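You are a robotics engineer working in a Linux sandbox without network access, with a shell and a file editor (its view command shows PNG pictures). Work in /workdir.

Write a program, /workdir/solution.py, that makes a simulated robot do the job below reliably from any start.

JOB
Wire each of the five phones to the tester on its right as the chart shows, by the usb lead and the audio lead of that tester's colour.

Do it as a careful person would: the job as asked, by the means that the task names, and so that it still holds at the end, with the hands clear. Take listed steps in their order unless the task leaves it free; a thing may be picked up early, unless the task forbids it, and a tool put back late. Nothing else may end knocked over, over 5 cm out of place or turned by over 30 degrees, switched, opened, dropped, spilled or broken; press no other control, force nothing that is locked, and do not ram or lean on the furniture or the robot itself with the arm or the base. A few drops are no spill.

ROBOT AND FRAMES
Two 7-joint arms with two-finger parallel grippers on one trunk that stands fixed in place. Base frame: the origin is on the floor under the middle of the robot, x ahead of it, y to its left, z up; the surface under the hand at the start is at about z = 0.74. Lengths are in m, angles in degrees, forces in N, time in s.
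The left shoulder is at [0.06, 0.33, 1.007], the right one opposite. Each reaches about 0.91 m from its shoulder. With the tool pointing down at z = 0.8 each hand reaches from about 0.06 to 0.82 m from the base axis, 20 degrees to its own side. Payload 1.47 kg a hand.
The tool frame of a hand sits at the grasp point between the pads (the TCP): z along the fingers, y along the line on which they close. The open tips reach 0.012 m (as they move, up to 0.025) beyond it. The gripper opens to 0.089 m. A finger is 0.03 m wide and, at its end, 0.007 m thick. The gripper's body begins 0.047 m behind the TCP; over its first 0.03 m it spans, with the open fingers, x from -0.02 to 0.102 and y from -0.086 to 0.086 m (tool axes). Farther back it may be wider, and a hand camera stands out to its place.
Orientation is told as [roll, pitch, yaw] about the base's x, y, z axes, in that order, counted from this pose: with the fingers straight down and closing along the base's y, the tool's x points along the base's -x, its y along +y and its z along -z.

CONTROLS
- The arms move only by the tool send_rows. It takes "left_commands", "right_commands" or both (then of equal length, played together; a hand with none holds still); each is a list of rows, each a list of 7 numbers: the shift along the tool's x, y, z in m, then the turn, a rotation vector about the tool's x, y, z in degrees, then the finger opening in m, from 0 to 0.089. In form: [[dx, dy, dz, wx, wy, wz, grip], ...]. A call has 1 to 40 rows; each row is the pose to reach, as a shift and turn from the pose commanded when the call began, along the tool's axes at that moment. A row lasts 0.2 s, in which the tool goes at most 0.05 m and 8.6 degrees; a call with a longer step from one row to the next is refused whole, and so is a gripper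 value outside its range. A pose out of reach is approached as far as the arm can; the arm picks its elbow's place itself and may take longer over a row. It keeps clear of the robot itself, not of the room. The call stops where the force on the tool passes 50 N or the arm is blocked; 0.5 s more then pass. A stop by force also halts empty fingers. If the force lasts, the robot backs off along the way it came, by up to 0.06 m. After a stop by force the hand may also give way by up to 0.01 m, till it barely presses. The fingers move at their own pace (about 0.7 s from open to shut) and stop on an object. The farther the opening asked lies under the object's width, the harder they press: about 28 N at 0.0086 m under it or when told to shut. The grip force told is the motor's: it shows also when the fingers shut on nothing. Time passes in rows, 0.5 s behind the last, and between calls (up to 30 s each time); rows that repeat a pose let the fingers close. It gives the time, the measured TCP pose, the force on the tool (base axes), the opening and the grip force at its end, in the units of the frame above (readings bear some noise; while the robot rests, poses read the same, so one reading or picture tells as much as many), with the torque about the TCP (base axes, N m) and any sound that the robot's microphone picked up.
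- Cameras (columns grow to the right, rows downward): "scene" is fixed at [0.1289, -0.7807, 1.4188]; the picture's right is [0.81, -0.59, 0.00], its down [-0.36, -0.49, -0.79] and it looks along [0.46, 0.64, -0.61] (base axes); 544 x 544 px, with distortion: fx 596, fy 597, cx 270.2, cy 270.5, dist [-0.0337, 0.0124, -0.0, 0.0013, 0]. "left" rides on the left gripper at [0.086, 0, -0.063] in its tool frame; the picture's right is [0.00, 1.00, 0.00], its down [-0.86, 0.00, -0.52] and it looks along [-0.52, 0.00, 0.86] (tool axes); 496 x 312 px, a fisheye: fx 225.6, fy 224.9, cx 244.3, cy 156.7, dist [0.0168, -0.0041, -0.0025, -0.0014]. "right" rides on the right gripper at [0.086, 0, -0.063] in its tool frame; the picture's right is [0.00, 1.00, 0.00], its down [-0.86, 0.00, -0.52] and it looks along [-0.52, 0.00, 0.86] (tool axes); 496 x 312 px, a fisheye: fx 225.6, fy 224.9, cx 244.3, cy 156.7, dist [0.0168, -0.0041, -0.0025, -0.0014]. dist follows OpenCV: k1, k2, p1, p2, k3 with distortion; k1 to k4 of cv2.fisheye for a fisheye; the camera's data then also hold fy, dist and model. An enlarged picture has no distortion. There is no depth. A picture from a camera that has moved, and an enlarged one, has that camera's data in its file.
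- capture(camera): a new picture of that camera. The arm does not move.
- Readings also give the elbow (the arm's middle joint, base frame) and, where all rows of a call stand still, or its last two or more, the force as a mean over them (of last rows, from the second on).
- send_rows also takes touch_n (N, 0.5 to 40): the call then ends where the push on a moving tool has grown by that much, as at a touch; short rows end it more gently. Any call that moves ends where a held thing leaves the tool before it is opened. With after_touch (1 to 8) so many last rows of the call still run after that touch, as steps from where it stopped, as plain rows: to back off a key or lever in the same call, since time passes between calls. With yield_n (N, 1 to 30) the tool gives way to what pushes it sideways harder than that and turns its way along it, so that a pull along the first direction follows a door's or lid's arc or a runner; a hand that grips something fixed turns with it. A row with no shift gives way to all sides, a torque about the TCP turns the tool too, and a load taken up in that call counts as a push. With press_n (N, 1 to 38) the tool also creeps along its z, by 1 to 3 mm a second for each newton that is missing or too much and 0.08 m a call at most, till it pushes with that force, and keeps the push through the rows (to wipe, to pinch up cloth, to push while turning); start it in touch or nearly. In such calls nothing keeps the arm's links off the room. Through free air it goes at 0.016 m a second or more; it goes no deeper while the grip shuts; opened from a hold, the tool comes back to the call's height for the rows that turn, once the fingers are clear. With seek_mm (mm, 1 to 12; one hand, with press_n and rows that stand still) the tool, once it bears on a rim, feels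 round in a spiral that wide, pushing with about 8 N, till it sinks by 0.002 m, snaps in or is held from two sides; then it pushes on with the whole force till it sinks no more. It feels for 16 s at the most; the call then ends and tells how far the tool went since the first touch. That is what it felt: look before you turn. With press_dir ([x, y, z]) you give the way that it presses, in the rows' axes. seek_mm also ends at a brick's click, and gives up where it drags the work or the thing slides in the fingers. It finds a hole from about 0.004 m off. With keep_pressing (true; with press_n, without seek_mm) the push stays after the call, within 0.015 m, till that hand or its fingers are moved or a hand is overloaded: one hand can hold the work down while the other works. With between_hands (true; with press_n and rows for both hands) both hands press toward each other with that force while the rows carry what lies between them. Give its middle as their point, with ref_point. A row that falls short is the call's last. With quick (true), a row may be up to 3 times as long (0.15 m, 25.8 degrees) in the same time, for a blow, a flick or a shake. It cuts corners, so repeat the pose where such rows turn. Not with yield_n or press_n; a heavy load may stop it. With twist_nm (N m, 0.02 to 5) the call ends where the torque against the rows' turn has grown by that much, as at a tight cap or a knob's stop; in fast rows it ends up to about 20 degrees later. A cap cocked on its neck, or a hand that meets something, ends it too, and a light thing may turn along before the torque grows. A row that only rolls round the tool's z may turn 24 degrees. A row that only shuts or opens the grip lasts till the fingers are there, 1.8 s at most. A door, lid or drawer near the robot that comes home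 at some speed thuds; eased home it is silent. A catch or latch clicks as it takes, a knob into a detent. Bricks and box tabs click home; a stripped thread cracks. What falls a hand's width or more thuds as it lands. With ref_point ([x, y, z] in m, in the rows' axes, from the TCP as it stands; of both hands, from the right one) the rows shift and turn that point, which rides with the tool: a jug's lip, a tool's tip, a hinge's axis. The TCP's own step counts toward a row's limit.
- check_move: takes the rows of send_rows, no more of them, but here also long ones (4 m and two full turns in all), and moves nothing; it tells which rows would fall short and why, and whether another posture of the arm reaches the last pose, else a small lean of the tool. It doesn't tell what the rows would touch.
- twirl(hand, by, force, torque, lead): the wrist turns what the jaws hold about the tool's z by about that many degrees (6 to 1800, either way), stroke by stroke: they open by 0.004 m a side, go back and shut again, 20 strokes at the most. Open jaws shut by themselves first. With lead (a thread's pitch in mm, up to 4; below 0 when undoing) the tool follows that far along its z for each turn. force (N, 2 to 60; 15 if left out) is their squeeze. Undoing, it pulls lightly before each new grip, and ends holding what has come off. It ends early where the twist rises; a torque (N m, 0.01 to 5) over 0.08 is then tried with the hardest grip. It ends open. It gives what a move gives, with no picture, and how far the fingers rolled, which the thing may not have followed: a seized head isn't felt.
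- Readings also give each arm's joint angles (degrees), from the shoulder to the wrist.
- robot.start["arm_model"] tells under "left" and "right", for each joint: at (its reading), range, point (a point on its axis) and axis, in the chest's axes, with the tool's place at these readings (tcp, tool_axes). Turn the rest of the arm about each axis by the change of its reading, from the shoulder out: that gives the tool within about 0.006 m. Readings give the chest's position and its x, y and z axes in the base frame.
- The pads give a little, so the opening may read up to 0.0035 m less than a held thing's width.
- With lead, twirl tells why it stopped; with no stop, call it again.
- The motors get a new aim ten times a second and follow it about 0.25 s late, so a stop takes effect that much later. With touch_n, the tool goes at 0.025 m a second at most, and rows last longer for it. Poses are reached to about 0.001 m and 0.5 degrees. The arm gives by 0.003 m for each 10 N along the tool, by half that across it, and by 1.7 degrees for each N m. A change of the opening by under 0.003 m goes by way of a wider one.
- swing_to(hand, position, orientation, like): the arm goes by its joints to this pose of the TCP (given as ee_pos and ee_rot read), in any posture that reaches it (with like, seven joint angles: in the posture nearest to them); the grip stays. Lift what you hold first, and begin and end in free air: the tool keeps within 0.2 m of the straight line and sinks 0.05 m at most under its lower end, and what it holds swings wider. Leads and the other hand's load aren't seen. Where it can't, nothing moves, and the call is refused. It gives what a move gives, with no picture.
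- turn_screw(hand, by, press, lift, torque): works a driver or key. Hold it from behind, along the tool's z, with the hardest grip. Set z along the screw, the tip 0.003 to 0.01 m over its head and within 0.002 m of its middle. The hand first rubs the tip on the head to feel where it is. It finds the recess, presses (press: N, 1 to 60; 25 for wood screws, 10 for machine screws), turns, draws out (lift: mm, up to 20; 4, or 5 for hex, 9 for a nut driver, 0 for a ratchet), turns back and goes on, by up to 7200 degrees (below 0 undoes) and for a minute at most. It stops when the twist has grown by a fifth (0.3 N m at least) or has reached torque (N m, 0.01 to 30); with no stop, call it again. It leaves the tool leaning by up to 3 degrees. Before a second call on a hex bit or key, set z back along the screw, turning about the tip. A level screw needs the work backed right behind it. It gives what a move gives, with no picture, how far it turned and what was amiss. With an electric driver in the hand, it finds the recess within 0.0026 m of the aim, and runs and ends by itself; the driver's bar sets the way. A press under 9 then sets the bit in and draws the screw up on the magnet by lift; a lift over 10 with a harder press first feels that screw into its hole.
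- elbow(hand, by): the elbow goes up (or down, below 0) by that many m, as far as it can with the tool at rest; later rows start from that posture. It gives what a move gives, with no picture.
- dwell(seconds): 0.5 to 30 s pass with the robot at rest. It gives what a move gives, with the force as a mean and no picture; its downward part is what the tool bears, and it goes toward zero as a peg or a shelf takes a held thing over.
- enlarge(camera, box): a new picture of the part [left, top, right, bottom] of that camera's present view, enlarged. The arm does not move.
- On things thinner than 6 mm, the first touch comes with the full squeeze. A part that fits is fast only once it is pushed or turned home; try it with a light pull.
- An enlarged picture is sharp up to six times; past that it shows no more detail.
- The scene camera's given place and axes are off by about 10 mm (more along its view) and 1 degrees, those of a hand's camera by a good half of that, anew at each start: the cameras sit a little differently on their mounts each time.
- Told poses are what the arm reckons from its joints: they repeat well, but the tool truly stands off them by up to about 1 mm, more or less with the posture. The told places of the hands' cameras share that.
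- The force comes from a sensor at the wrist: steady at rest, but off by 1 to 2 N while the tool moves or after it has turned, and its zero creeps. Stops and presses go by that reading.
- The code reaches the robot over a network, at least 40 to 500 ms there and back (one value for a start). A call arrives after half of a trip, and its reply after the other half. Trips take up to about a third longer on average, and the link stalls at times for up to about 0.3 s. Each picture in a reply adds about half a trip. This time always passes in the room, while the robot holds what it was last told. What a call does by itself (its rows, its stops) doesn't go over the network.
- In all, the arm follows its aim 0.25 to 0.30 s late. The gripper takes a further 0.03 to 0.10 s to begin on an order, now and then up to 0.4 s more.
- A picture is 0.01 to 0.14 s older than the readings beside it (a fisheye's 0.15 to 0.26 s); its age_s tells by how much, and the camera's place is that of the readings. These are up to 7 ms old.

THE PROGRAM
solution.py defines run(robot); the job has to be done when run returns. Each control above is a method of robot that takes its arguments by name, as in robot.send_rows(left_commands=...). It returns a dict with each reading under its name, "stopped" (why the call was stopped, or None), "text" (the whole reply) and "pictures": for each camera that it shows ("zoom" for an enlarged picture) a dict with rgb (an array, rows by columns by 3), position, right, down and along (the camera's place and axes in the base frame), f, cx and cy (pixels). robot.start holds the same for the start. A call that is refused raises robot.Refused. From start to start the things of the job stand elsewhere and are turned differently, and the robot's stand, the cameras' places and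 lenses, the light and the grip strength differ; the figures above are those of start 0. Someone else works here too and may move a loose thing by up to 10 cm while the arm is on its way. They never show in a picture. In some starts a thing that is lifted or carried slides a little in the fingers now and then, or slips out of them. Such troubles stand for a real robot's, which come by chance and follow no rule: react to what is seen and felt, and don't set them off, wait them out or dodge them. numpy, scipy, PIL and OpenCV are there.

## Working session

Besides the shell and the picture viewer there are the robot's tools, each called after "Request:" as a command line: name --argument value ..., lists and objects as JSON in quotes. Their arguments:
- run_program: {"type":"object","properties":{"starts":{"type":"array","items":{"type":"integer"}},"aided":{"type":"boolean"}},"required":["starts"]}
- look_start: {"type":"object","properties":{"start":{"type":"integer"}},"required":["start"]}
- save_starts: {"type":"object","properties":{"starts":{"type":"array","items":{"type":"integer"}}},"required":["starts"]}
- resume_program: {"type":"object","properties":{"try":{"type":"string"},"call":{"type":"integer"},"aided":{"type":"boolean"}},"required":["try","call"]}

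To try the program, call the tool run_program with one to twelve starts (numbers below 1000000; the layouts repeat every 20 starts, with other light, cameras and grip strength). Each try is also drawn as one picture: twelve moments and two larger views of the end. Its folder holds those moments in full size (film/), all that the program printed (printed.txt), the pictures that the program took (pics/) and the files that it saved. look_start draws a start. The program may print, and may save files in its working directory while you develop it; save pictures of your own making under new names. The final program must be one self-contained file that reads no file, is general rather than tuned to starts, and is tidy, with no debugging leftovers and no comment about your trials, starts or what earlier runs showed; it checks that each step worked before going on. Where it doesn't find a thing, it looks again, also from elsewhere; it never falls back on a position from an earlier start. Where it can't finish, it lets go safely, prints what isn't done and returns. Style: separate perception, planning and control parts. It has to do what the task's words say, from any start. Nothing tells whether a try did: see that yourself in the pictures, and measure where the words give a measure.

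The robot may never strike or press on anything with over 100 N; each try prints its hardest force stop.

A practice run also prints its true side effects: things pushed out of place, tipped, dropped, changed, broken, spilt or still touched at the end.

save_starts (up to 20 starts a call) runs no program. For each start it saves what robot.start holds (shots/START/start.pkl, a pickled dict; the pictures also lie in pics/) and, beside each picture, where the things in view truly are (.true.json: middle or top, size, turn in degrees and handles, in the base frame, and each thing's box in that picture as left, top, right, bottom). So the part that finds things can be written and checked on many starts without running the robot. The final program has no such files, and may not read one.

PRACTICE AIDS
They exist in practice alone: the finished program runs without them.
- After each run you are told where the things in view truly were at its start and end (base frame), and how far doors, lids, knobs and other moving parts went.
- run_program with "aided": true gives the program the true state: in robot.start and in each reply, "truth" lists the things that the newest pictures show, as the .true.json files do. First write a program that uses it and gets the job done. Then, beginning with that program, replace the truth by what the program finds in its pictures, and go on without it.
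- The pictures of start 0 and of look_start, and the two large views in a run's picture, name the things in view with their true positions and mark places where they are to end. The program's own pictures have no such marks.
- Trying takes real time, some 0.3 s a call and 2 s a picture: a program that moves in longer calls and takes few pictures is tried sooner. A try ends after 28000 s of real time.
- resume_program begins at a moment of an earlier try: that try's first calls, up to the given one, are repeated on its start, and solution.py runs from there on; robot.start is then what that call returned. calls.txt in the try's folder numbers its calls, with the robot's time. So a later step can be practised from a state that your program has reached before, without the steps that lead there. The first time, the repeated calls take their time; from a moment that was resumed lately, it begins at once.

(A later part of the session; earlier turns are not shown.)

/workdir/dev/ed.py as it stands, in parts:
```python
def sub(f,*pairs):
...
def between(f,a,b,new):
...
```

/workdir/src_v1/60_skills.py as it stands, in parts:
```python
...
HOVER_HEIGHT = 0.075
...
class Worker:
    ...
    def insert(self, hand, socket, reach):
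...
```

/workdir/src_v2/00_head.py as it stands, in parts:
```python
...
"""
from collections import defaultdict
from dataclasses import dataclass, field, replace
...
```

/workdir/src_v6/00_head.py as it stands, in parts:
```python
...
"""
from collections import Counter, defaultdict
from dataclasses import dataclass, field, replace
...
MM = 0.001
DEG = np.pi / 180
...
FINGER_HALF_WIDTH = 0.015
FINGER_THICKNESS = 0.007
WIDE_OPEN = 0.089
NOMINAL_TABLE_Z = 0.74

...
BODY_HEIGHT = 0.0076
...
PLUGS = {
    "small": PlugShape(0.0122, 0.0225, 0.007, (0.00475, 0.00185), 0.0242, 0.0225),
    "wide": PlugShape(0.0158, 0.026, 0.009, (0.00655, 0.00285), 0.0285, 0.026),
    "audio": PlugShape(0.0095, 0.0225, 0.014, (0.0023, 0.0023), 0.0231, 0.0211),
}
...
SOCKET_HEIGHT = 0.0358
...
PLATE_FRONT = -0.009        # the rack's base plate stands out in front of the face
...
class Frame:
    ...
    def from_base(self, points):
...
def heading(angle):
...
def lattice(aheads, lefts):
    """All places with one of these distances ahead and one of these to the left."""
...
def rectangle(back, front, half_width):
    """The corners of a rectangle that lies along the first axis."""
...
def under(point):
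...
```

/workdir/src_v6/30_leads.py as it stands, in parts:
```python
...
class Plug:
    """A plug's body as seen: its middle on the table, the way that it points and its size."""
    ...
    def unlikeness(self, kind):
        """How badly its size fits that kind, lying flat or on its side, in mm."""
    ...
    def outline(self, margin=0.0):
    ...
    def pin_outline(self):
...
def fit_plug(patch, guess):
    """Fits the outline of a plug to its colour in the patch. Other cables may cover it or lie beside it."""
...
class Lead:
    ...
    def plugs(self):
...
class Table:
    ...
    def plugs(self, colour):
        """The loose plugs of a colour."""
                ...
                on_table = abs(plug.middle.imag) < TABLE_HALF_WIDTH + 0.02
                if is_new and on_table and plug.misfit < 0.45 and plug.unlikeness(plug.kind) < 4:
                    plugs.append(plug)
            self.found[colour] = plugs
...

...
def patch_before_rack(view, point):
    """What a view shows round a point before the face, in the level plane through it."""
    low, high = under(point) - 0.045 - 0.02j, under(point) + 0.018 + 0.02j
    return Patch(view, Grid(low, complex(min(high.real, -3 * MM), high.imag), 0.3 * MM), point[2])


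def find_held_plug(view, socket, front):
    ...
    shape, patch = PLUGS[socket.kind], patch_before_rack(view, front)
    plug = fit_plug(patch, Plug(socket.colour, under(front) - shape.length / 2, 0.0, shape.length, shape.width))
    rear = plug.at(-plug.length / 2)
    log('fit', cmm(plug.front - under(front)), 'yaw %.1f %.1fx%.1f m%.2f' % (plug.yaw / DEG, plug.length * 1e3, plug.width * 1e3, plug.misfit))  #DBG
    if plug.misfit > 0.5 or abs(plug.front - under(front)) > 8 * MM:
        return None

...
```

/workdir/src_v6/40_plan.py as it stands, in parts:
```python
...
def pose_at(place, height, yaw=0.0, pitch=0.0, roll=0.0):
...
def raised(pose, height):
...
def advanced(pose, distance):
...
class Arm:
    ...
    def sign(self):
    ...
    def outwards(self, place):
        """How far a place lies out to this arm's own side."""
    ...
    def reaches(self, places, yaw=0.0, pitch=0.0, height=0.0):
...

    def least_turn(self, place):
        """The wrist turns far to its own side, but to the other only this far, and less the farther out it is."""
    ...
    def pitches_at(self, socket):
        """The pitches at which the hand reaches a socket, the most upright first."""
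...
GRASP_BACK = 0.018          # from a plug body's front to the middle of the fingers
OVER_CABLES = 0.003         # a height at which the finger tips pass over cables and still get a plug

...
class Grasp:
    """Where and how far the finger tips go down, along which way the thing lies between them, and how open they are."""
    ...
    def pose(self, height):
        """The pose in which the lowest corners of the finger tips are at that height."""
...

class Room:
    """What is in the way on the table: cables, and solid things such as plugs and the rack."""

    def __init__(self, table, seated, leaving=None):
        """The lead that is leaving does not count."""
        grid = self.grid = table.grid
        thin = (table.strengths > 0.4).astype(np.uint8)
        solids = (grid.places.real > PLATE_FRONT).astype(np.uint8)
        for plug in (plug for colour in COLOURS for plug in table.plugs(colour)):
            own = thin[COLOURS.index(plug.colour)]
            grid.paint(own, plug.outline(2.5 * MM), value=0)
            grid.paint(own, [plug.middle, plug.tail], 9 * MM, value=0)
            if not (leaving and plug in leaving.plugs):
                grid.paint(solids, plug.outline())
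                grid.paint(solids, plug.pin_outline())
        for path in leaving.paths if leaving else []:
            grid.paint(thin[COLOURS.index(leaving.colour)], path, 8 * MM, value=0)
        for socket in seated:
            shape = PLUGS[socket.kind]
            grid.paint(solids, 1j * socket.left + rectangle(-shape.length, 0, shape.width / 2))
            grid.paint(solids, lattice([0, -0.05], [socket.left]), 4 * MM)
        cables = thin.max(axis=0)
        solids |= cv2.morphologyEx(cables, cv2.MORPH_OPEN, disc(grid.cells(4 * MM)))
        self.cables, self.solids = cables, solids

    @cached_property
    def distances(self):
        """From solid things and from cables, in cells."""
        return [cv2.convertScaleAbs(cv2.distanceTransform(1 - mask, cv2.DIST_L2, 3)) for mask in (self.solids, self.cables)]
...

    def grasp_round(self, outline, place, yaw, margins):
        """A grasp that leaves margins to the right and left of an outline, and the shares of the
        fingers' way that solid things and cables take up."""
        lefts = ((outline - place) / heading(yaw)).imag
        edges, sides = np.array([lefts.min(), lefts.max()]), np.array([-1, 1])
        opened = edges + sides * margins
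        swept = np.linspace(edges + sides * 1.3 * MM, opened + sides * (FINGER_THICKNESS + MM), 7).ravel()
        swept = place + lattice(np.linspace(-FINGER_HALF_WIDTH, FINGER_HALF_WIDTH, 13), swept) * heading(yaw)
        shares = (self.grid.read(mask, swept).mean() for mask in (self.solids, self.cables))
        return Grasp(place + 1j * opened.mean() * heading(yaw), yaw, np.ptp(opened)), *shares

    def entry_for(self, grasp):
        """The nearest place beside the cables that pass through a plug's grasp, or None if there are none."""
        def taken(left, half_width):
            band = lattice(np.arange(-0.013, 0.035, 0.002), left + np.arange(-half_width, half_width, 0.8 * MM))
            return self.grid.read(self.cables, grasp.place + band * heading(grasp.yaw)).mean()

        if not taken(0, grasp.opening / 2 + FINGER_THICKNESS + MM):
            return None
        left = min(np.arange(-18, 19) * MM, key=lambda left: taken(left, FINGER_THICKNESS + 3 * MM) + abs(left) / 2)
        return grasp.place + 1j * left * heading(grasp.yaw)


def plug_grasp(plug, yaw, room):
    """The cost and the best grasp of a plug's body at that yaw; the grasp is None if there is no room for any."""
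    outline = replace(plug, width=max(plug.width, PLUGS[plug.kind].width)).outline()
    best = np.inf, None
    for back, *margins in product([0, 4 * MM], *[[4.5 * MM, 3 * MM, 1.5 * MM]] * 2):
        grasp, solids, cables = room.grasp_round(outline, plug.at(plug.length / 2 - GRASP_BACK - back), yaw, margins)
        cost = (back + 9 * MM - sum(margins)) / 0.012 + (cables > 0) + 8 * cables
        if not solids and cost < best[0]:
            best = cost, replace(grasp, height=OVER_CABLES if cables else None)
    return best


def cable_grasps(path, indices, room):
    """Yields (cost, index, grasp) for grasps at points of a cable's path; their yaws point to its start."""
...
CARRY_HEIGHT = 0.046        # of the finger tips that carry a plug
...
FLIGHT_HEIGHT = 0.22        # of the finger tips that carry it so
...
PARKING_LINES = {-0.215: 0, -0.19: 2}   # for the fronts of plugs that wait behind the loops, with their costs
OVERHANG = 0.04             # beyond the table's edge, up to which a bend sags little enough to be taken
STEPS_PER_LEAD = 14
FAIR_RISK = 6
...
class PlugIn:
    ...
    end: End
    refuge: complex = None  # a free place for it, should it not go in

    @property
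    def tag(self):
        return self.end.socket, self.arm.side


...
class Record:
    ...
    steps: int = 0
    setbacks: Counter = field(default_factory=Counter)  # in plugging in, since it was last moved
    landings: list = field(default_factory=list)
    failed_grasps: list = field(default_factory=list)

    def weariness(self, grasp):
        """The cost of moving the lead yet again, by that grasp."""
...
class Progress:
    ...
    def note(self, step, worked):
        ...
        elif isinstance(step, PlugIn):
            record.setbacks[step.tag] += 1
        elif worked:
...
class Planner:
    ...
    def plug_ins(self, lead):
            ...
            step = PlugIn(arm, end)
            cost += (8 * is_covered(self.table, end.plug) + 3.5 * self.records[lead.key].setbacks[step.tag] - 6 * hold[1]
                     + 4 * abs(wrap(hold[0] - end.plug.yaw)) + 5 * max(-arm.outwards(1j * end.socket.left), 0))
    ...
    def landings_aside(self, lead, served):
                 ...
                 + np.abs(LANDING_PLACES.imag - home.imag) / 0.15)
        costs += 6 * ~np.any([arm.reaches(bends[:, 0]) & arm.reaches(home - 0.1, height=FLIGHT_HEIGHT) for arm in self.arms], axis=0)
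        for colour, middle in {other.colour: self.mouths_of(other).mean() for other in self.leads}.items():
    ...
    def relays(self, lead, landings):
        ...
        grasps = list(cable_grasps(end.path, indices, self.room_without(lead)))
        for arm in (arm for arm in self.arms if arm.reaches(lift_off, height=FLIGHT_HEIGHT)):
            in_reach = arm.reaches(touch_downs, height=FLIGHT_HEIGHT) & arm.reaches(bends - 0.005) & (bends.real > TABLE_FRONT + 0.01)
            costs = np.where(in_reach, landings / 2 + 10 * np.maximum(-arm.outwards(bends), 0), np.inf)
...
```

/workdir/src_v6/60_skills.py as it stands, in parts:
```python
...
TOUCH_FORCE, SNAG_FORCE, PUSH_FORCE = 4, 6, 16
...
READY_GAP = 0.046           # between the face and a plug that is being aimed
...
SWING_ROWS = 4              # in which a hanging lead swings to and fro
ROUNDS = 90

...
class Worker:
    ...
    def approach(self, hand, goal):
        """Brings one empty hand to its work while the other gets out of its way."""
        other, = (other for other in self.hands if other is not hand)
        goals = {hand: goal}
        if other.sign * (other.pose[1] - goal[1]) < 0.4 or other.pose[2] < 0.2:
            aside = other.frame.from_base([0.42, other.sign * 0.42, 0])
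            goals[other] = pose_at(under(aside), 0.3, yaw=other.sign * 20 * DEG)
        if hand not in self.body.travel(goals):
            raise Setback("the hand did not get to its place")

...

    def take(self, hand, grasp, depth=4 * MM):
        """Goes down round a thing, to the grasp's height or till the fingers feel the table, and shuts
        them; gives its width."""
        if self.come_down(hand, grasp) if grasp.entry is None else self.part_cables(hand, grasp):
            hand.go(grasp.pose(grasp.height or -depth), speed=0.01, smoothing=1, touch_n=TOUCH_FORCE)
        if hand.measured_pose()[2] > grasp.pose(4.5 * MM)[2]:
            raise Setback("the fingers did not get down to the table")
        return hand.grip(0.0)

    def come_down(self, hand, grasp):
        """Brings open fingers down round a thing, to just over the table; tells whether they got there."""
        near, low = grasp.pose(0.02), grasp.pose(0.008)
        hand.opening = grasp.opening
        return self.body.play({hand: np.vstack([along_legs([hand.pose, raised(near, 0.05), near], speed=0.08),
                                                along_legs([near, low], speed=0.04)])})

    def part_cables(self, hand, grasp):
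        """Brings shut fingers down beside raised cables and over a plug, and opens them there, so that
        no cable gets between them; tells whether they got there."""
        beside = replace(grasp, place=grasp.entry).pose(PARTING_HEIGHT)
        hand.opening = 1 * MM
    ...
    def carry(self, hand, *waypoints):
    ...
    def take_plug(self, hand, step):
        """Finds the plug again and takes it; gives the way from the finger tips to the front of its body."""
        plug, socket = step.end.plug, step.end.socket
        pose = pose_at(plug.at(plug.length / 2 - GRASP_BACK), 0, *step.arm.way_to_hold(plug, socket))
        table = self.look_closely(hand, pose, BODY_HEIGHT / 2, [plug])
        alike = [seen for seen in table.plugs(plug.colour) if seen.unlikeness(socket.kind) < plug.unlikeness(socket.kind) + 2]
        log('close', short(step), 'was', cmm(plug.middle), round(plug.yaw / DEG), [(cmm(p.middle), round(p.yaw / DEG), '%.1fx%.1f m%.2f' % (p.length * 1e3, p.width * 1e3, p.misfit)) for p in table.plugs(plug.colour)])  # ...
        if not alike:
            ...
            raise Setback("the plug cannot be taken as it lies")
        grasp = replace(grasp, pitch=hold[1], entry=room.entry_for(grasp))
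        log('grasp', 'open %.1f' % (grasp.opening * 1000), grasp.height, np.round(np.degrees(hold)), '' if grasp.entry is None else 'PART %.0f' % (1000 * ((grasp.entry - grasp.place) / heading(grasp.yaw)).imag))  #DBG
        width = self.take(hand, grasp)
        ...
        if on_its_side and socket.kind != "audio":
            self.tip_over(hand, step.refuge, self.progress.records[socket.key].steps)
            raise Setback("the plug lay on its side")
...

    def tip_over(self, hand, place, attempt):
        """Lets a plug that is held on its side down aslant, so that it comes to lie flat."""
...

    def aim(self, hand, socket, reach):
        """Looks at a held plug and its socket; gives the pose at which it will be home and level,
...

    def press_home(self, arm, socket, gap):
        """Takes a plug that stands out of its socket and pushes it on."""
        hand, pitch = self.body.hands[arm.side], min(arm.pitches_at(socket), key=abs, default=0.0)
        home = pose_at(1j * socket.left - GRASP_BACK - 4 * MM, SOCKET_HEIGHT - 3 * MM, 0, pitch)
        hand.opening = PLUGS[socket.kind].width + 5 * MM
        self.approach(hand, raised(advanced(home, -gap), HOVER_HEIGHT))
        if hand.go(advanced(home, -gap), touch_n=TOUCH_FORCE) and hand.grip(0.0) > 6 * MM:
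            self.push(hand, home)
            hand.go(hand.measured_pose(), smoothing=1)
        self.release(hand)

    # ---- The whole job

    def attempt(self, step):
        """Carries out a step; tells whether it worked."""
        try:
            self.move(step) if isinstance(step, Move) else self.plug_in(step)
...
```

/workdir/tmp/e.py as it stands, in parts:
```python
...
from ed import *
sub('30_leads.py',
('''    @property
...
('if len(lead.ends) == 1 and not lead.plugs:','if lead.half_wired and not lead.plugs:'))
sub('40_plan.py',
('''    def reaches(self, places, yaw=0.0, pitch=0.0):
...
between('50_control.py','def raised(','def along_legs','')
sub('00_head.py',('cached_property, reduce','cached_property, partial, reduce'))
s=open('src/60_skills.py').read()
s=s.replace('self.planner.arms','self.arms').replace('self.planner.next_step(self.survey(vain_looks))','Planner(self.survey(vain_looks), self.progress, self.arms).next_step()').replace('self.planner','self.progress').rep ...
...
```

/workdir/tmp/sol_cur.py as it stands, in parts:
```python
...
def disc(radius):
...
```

View /workdir/tmp/a.png

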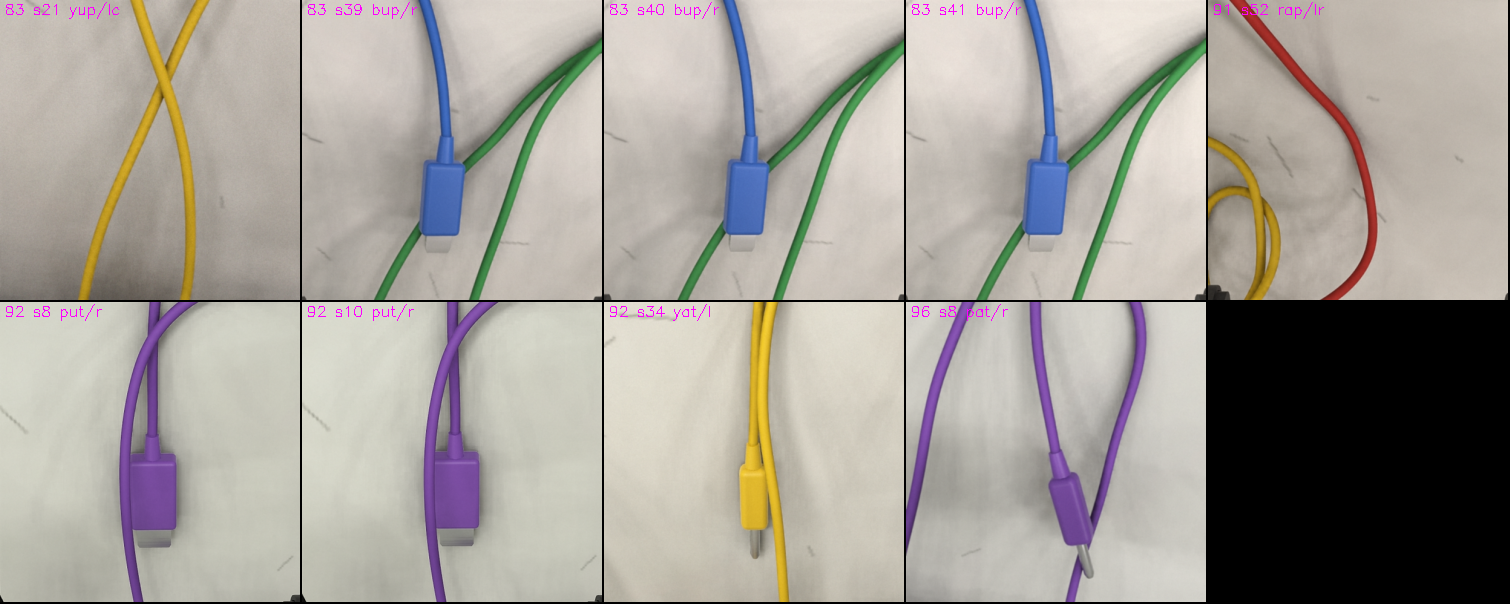

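```bash
cd /workdir; cat dev/ed.py; cat > tmp/e1.py <<'E'
import sys; sys.path.insert(0,'dev')
from ed import *
sub('00_head.py',
("FINGER_THICKNESS = 0.007\n","FINGER_THICKNESS = 0.007\nKNUCKLE_THICKNESS = 0.028   # of a finger at the height of the sockets\n"))
sub('30_leads.py',
("""                if is_new and on_table and plug.misfit < 0.45 and plug.unlikeness(plug.kind) < 4:
""","""                if is_new and on_table and plug.misfit < 0.45 and plug.unlikeness(plug.kind) < 4 + 3 * (guess in expected):
"""),
("""    plug = fit_plug(patch, Plug(socket.colour, under(front) - shape.length / 2, 0.0, shape.length, shape.width))
""","""    guesses = [Plug(socket.colour, under(front) - shape.length / 2 + slid, 0.0, shape.length, shape.width)
               for slid in (0, -0.005, 0.005, 0.01)]
    plug = min((fit_plug(patch, guess) for guess in guesses), key=lambda plug: plug.misfit)
"""),
("abs(plug.front - under(front)) > 8 * MM","abs(plug.front - under(front)) > 0.016"),
("under(point) + 0.018 + 0.02j","under(point) + 0.026 + 0.02j"))
between('40_plan.py','class Room:','    @cached_property\n    def distances','''class Room:
    """What is in the way on the table: cables, solid things such as plugs, and the tall ones at the rack."""

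    def __init__(self, table, seated, leaving=None):
        """The lead that is leaving does not count."""
        grid = self.grid = table.grid
        self.seated = seated
        thin = (table.strengths > 0.4).astype(np.uint8)
        self.tall = (grid.places.real > PLATE_FRONT).astype(np.uint8)
        self.solids = np.zeros_like(self.tall)
        for socket in seated:
            shape = PLUGS[socket.kind]
            grid.paint(self.tall, 1j * socket.left + rectangle(-shape.length, 0, shape.width / 2))
            grid.paint(self.solids, lattice([0, -0.05], [socket.left]), 4 * MM)
        for plug in (plug for colour in COLOURS for plug in table.plugs(colour)):
            own = thin[COLOURS.index(plug.colour)]
            grid.paint(own, plug.outline(2.5 * MM), value=0)
            grid.paint(own, [plug.middle, plug.tail], 9 * MM, value=0)
            if not (leaving and plug in leaving.plugs):
                grid.paint(self.solids, plug.outline())
                grid.paint(self.solids, plug.pin_outline())
                grid.paint(self.solids, [plug.middle, plug.tail], 4 * MM)
        for path in leaving.paths if leaving else []:
            grid.paint(thin[COLOURS.index(leaving.colour)], path, 8 * MM, value=0)
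        self.cables = thin.max(axis=0)
        self.solids |= self.tall | cv2.morphologyEx(self.cables, cv2.MORPH_OPEN, disc(grid.cells(4 * MM)))

''')
between('40_plan.py','    def grasp_round(','def plug_grasp(','''    def grasp_round(self, outline, place, yaw, margins):
        """A grasp that leaves margins to the right and left of an outline, and the shares of the
        fingers' way that solid things and cables take up."""
        def share(mask, lefts):
            aheads = np.linspace(-1, 1, 13) * (FINGER_HALF_WIDTH + MM)
            return self.grid.read(mask, place + lattice(aheads, lefts.ravel()) * heading(yaw)).mean()

        lefts = ((outline - place) / heading(yaw)).imag
        edges, sides = np.array([lefts.min(), lefts.max()]), np.array([-1, 1])
        opened = edges + sides * margins
        tips = np.linspace(edges + sides * 1.3 * MM, opened + sides * (FINGER_THICKNESS + MM), 7)
        knuckles = np.linspace(edges, opened + sides * KNUCKLE_THICKNESS, 9)
        return (Grasp(place + 1j * opened.mean() * heading(yaw), yaw, np.ptp(opened)),
                share(self.solids, tips) + share(self.tall, knuckles), share(self.cables, tips))

    def entry_for(self, grasp, socket):
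        """The nearest place beside the raised cables that pass through the grasp of a plug for that socket,
        or None if there are none. From there they should not be pushed towards the socket."""
        def taken(left, half_width):
            band = lattice(np.arange(-0.013, 0.035, 0.002), left + np.arange(-half_width, half_width, 0.8 * MM))
            band = grasp.place + band * heading(grasp.yaw)
            return np.mean(self.grid.read(self.cables, band) * (band.real > -RAISED_REACH))

        origin = min((other.left for other in self.seated), key=lambda left: abs(left - grasp.place.imag), default=np.inf)
        if abs(origin - grasp.place.imag) > 0.07 or not taken(0, grasp.opening / 2 + FINGER_THICKNESS + MM):
            return None
        towards = np.sign((socket.left - origin) * np.cos(grasp.yaw))
        left = min(np.arange(-22, 23) * MM, key=lambda left: (
            taken(left, FINGER_THICKNESS + 3 * MM) + abs(left) / 2 + 0.04 * (towards * left < -3 * MM)))
        return grasp.place + 1j * left * heading(grasp.yaw)


''')
sub('40_plan.py',
("OVER_CABLES = 0.003 ","RAISED_REACH = 0.135        # from the face, up to which a cable that is plugged in hangs higher than a loose plug lies\nOVER_CABLES = 0.003 "),
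("def cable_grasps(",'''def parting_grasp(plug, grasp, socket, room):
    """A plug's grasp, changed so that it first pushes raised cables aside if there are any.
    It is opened wider, as the plug gives way when its own cable is pushed."""
    entry = room.entry_for(grasp, socket)
    if entry is None:
        return grasp
    wider = plug_grasp(replace(plug, width=plug.width + 9 * MM), grasp.yaw, room)[1]
    return replace(wider or grasp, height=OVER_CABLES, entry=entry)


def cable_grasps('''),
("STEPS_PER_LEAD = 14","STEPS_PER_LEAD = 22"),
("OVERHANG = 0.04 ","FARTHEST_CROSSING = 0.13    # of a raised hand to the other side, where the other hand waits\nOVERHANG = 0.04 "),
("""    refuge: complex = None  # a free place for it, should it not go in

    @property
    def tag(self):
        return self.end.socket, self.arm.side
""","""    refuge: complex = None  # a free place for it, should it not go in
"""),
("""    setbacks: Counter = field(default_factory=Counter)  # in plugging in, since it was last moved
""","""    setbacks: list = field(default_factory=list)    # (socket, side) in plugging in, since it was last moved
"""),
("""    def weariness(self, grasp):""",'''    def doubt(self, step):
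        """The cost of trying yet again to plug an end in from where it lies."""
        return sum(2.5 + 1.5 * (side == step.arm.side) for socket, side in self.setbacks if socket == step.end.socket)

    def weariness(self, grasp):'''),
("record.setbacks[step.tag] += 1","record.setbacks.append((step.end.socket, step.arm.side))"),
("3.5 * self.records[lead.key].setbacks[step.tag]","self.records[lead.key].doubt(step)"),
("""        for arm in (arm for arm in self.arms if arm.reaches(lift_off, height=FLIGHT_HEIGHT)):
            in_reach = arm.reaches(touch_downs, height=FLIGHT_HEIGHT) & arm.reaches""","""        for arm in (arm for arm in self.arms if arm.flies_over(lift_off)):
            in_reach = arm.flies_over(touch_downs) & arm.reaches"""),
("arm.reaches(home - 0.1, height=FLIGHT_HEIGHT)","arm.flies_over(home - 0.1)"),
("    def least_turn(",'''    def flies_over(self, places):
        return self.reaches(places, height=FLIGHT_HEIGHT) & (self.outwards(places) > -FARTHEST_CROSSING)

    def least_turn('''))
sub('00_head.py',("from collections import Counter, defaultdict","from collections import defaultdict"))
sub('60_skills.py',
("ROUNDS = 90","ROUNDS = 130"),
("""        goals = {hand: goal}
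        if other.sign * (other.pose[1] - goal[1]) < 0.4 or other.pose[2] < 0.2:
            aside = other.frame.from_base([0.42, other.sign * 0.42, 0])
            goals[other] = pose_at(under(aside), 0.3, yaw=other.sign * 20 * DEG)
        if hand not in self.body.travel(goals):
""","""        aside = pose_at(under(other.frame.from_base([0.42, other.sign * 0.44, 0])), 0.3, yaw=other.sign * 20 * DEG)
        if hand not in self.body.travel({hand: goal, other: aside}):
"""))
between('60_skills.py','    def take(self','    def come_down','''    def take(self, hand, grasp, depth=4 * MM):
        """Goes down round a thing, to the grasp's height or till the fingers feel the table, and shuts
        them; gives its width. Fingers that land on its edge try again, opened wider."""
        def sink():
            hand.go(grasp.pose(grasp.height or -depth), speed=0.01, smoothing=1, touch_n=TOUCH_FORCE)

        def is_above(height):
            return hand.measured_pose()[2] > grasp.pose(height)[2]

        if self.come_down(hand, grasp) if grasp.entry is None else self.part_cables(hand, grasp):
            sink()
        if is_above(4.5 * MM) and not is_above(0.015):
            hand.go(raised(hand.pose, hand.pose[2] + 4 * MM), smoothing=1)
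            hand.grip(grasp.opening + 9 * MM)
            sink()
        if is_above(6.5 * MM):
            raise Setback("the fingers did not get down to the table")
        return hand.grip(0.0)

''')
sub('60_skills.py',
("""        alike = [seen for seen in table.plugs(plug.colour) if seen.unlikeness(socket.kind) < plug.unlikeness(socket.kind) + 2]
""","""        alike = [seen for seen in table.plugs(plug.colour) if abs(seen.middle - plug.middle) < 0.015
                 or seen.unlikeness(socket.kind) < plug.unlikeness(socket.kind) + 2]
"""),
("""        grasp = replace(grasp, pitch=hold[1], entry=room.entry_for(grasp))
""","""        if len(record.setbacks) % 2 == 0:
            grasp = parting_grasp(plug, grasp, socket, room)
        grasp = replace(grasp, pitch=hold[1])
"""),
("        plug, socket = step.end.plug, step.end.socket\n","        plug, socket, record = step.end.plug, step.end.socket, self.progress.records[step.end.socket.key]\n"),
("self.tip_over(hand, step.refuge, self.progress.records[socket.key].steps)","self.tip_over(hand, step.refuge, (-1) ** record.steps)"))
between('60_skills.py','    def tip_over','    def aim(','''    def tip_over(self, hand, place, way):
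        """Sets down a plug that is held on its side and strokes it flat with one finger, to the left or right."""
        self.carry(hand, raised(hand.pose, CARRY_HEIGHT), pose_at(place, CARRY_HEIGHT))
        hand.go(pose_at(place, 2 * MM), touch_n=TOUCH_FORCE)
        stroke = [pose_at(place + 1j * way * aside, BODY_HEIGHT + 1.2 * MM) for aside in (0, 0.026)]
        hand.grip(0.026, stroke[0])
        hand.go(stroke[1], speed=0.015, smoothing=1, touch_n=TOUCH_FORCE)

''')
between('60_skills.py','    def press_home','    # ---- The whole job','''    def press_home(self, arm, socket, gap):
        """Takes a plug that stands out of its socket and pushes it on. If it does not snap, it is drawn
        out, which frees a cable that may be pinched before it, and put in again."""
        hand, pitch = self.body.hands[arm.side], min(arm.pitches_at(socket), key=abs, default=0.0)
        home = pose_at(1j * socket.left - GRASP_BACK - 4 * MM, SOCKET_HEIGHT - 3 * MM, 0, pitch)
        hand.opening = PLUGS[socket.kind].width + 5 * MM
        self.approach(hand, raised(advanced(home, -gap), HOVER_HEIGHT))
        if hand.go(advanced(home, -gap), touch_n=TOUCH_FORCE) and hand.grip(0.0) > 6 * MM:
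            if not self.push(hand, home):
                hand.go(advanced(home, -READY_GAP), speed=0.02, smoothing=1, rest=3)
                if not self.push_home(hand, socket, home):
                    raise Setback("the plug did not go in again")
            hand.go(hand.measured_pose(), smoothing=1)
        self.release(hand)

''')
E
cp -r src src_v6b; python3 tmp/e1.py && dev/mk.sh; cat dev/t_held.py
```

```text
def sub(f,*pairs):
    f='/workdir/src/'+f; s=open(f).read()
    for a,b in pairs:
        assert s.count(a)==1,(f,a,s.count(a))
        s=s.replace(a,b)
    open(f,'w').write(s)
def between(f,a,b,new):
    f='/workdir/src/'+f; s=open(f).read(); i=s.index(a); j=s.index(b,i) if b else len(s)
    open(f,'w').write(s[:i]+new+s[j:])
import re,glob,sys
rows=[]
for run in sorted(glob.glob('runs/%s_start*'%sys.argv[1])):
    L=open(run+'/log.txt').read().split('\n'); n=0
    for i,l in enumerate(L):
        if l.startswith('saved held'): n=int(l.split()[2])
        if l.startswith('held'):
            m=re.match(r"held (\w+) (\w+) lead into the (\w+) reach \[(\S+) \S+ (\S+)\] plug \((\S+),(\S+)\) yaw (\S+) (\S+)x(\S+) m(\S+) mouth (.*)",l)
            kind='audio' if m[2]=='audio' else 'small' if m[3]=='phone' else 'wide'
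            nxt=L[i+1:i+6]; res=[x for x in nxt if x.startswith(('push','seek'))]
            if 'SETBACK' in nxt[0]: res=['slid']
            pitch=re.search(r"\[\S+ \S+ \S+ \S+ (\S+) ",nxt[0]); F=re.search(r"F (\[.*?\])",nxt[0])
            rows.append((kind,float(m[9]),run[14:],n,m[4],m[5],m[6],m[7],m[8],m[10],m[11],m[12],pitch and pitch[1],F and re.sub(' +',' ',F[1]),' '.join(' '.join(x.split()[:5]) for x in res[:2])))
import collections
by=collections.defaultdict(list)
for r in sorted(rows): by[r[0]].append(r)
for k,v in by.items():
    print(k,len(v),[r[1] for r in v])
    for r in v[:int(sys.argv[2])]+v[-2:]: print('  ',*r[1:])
```

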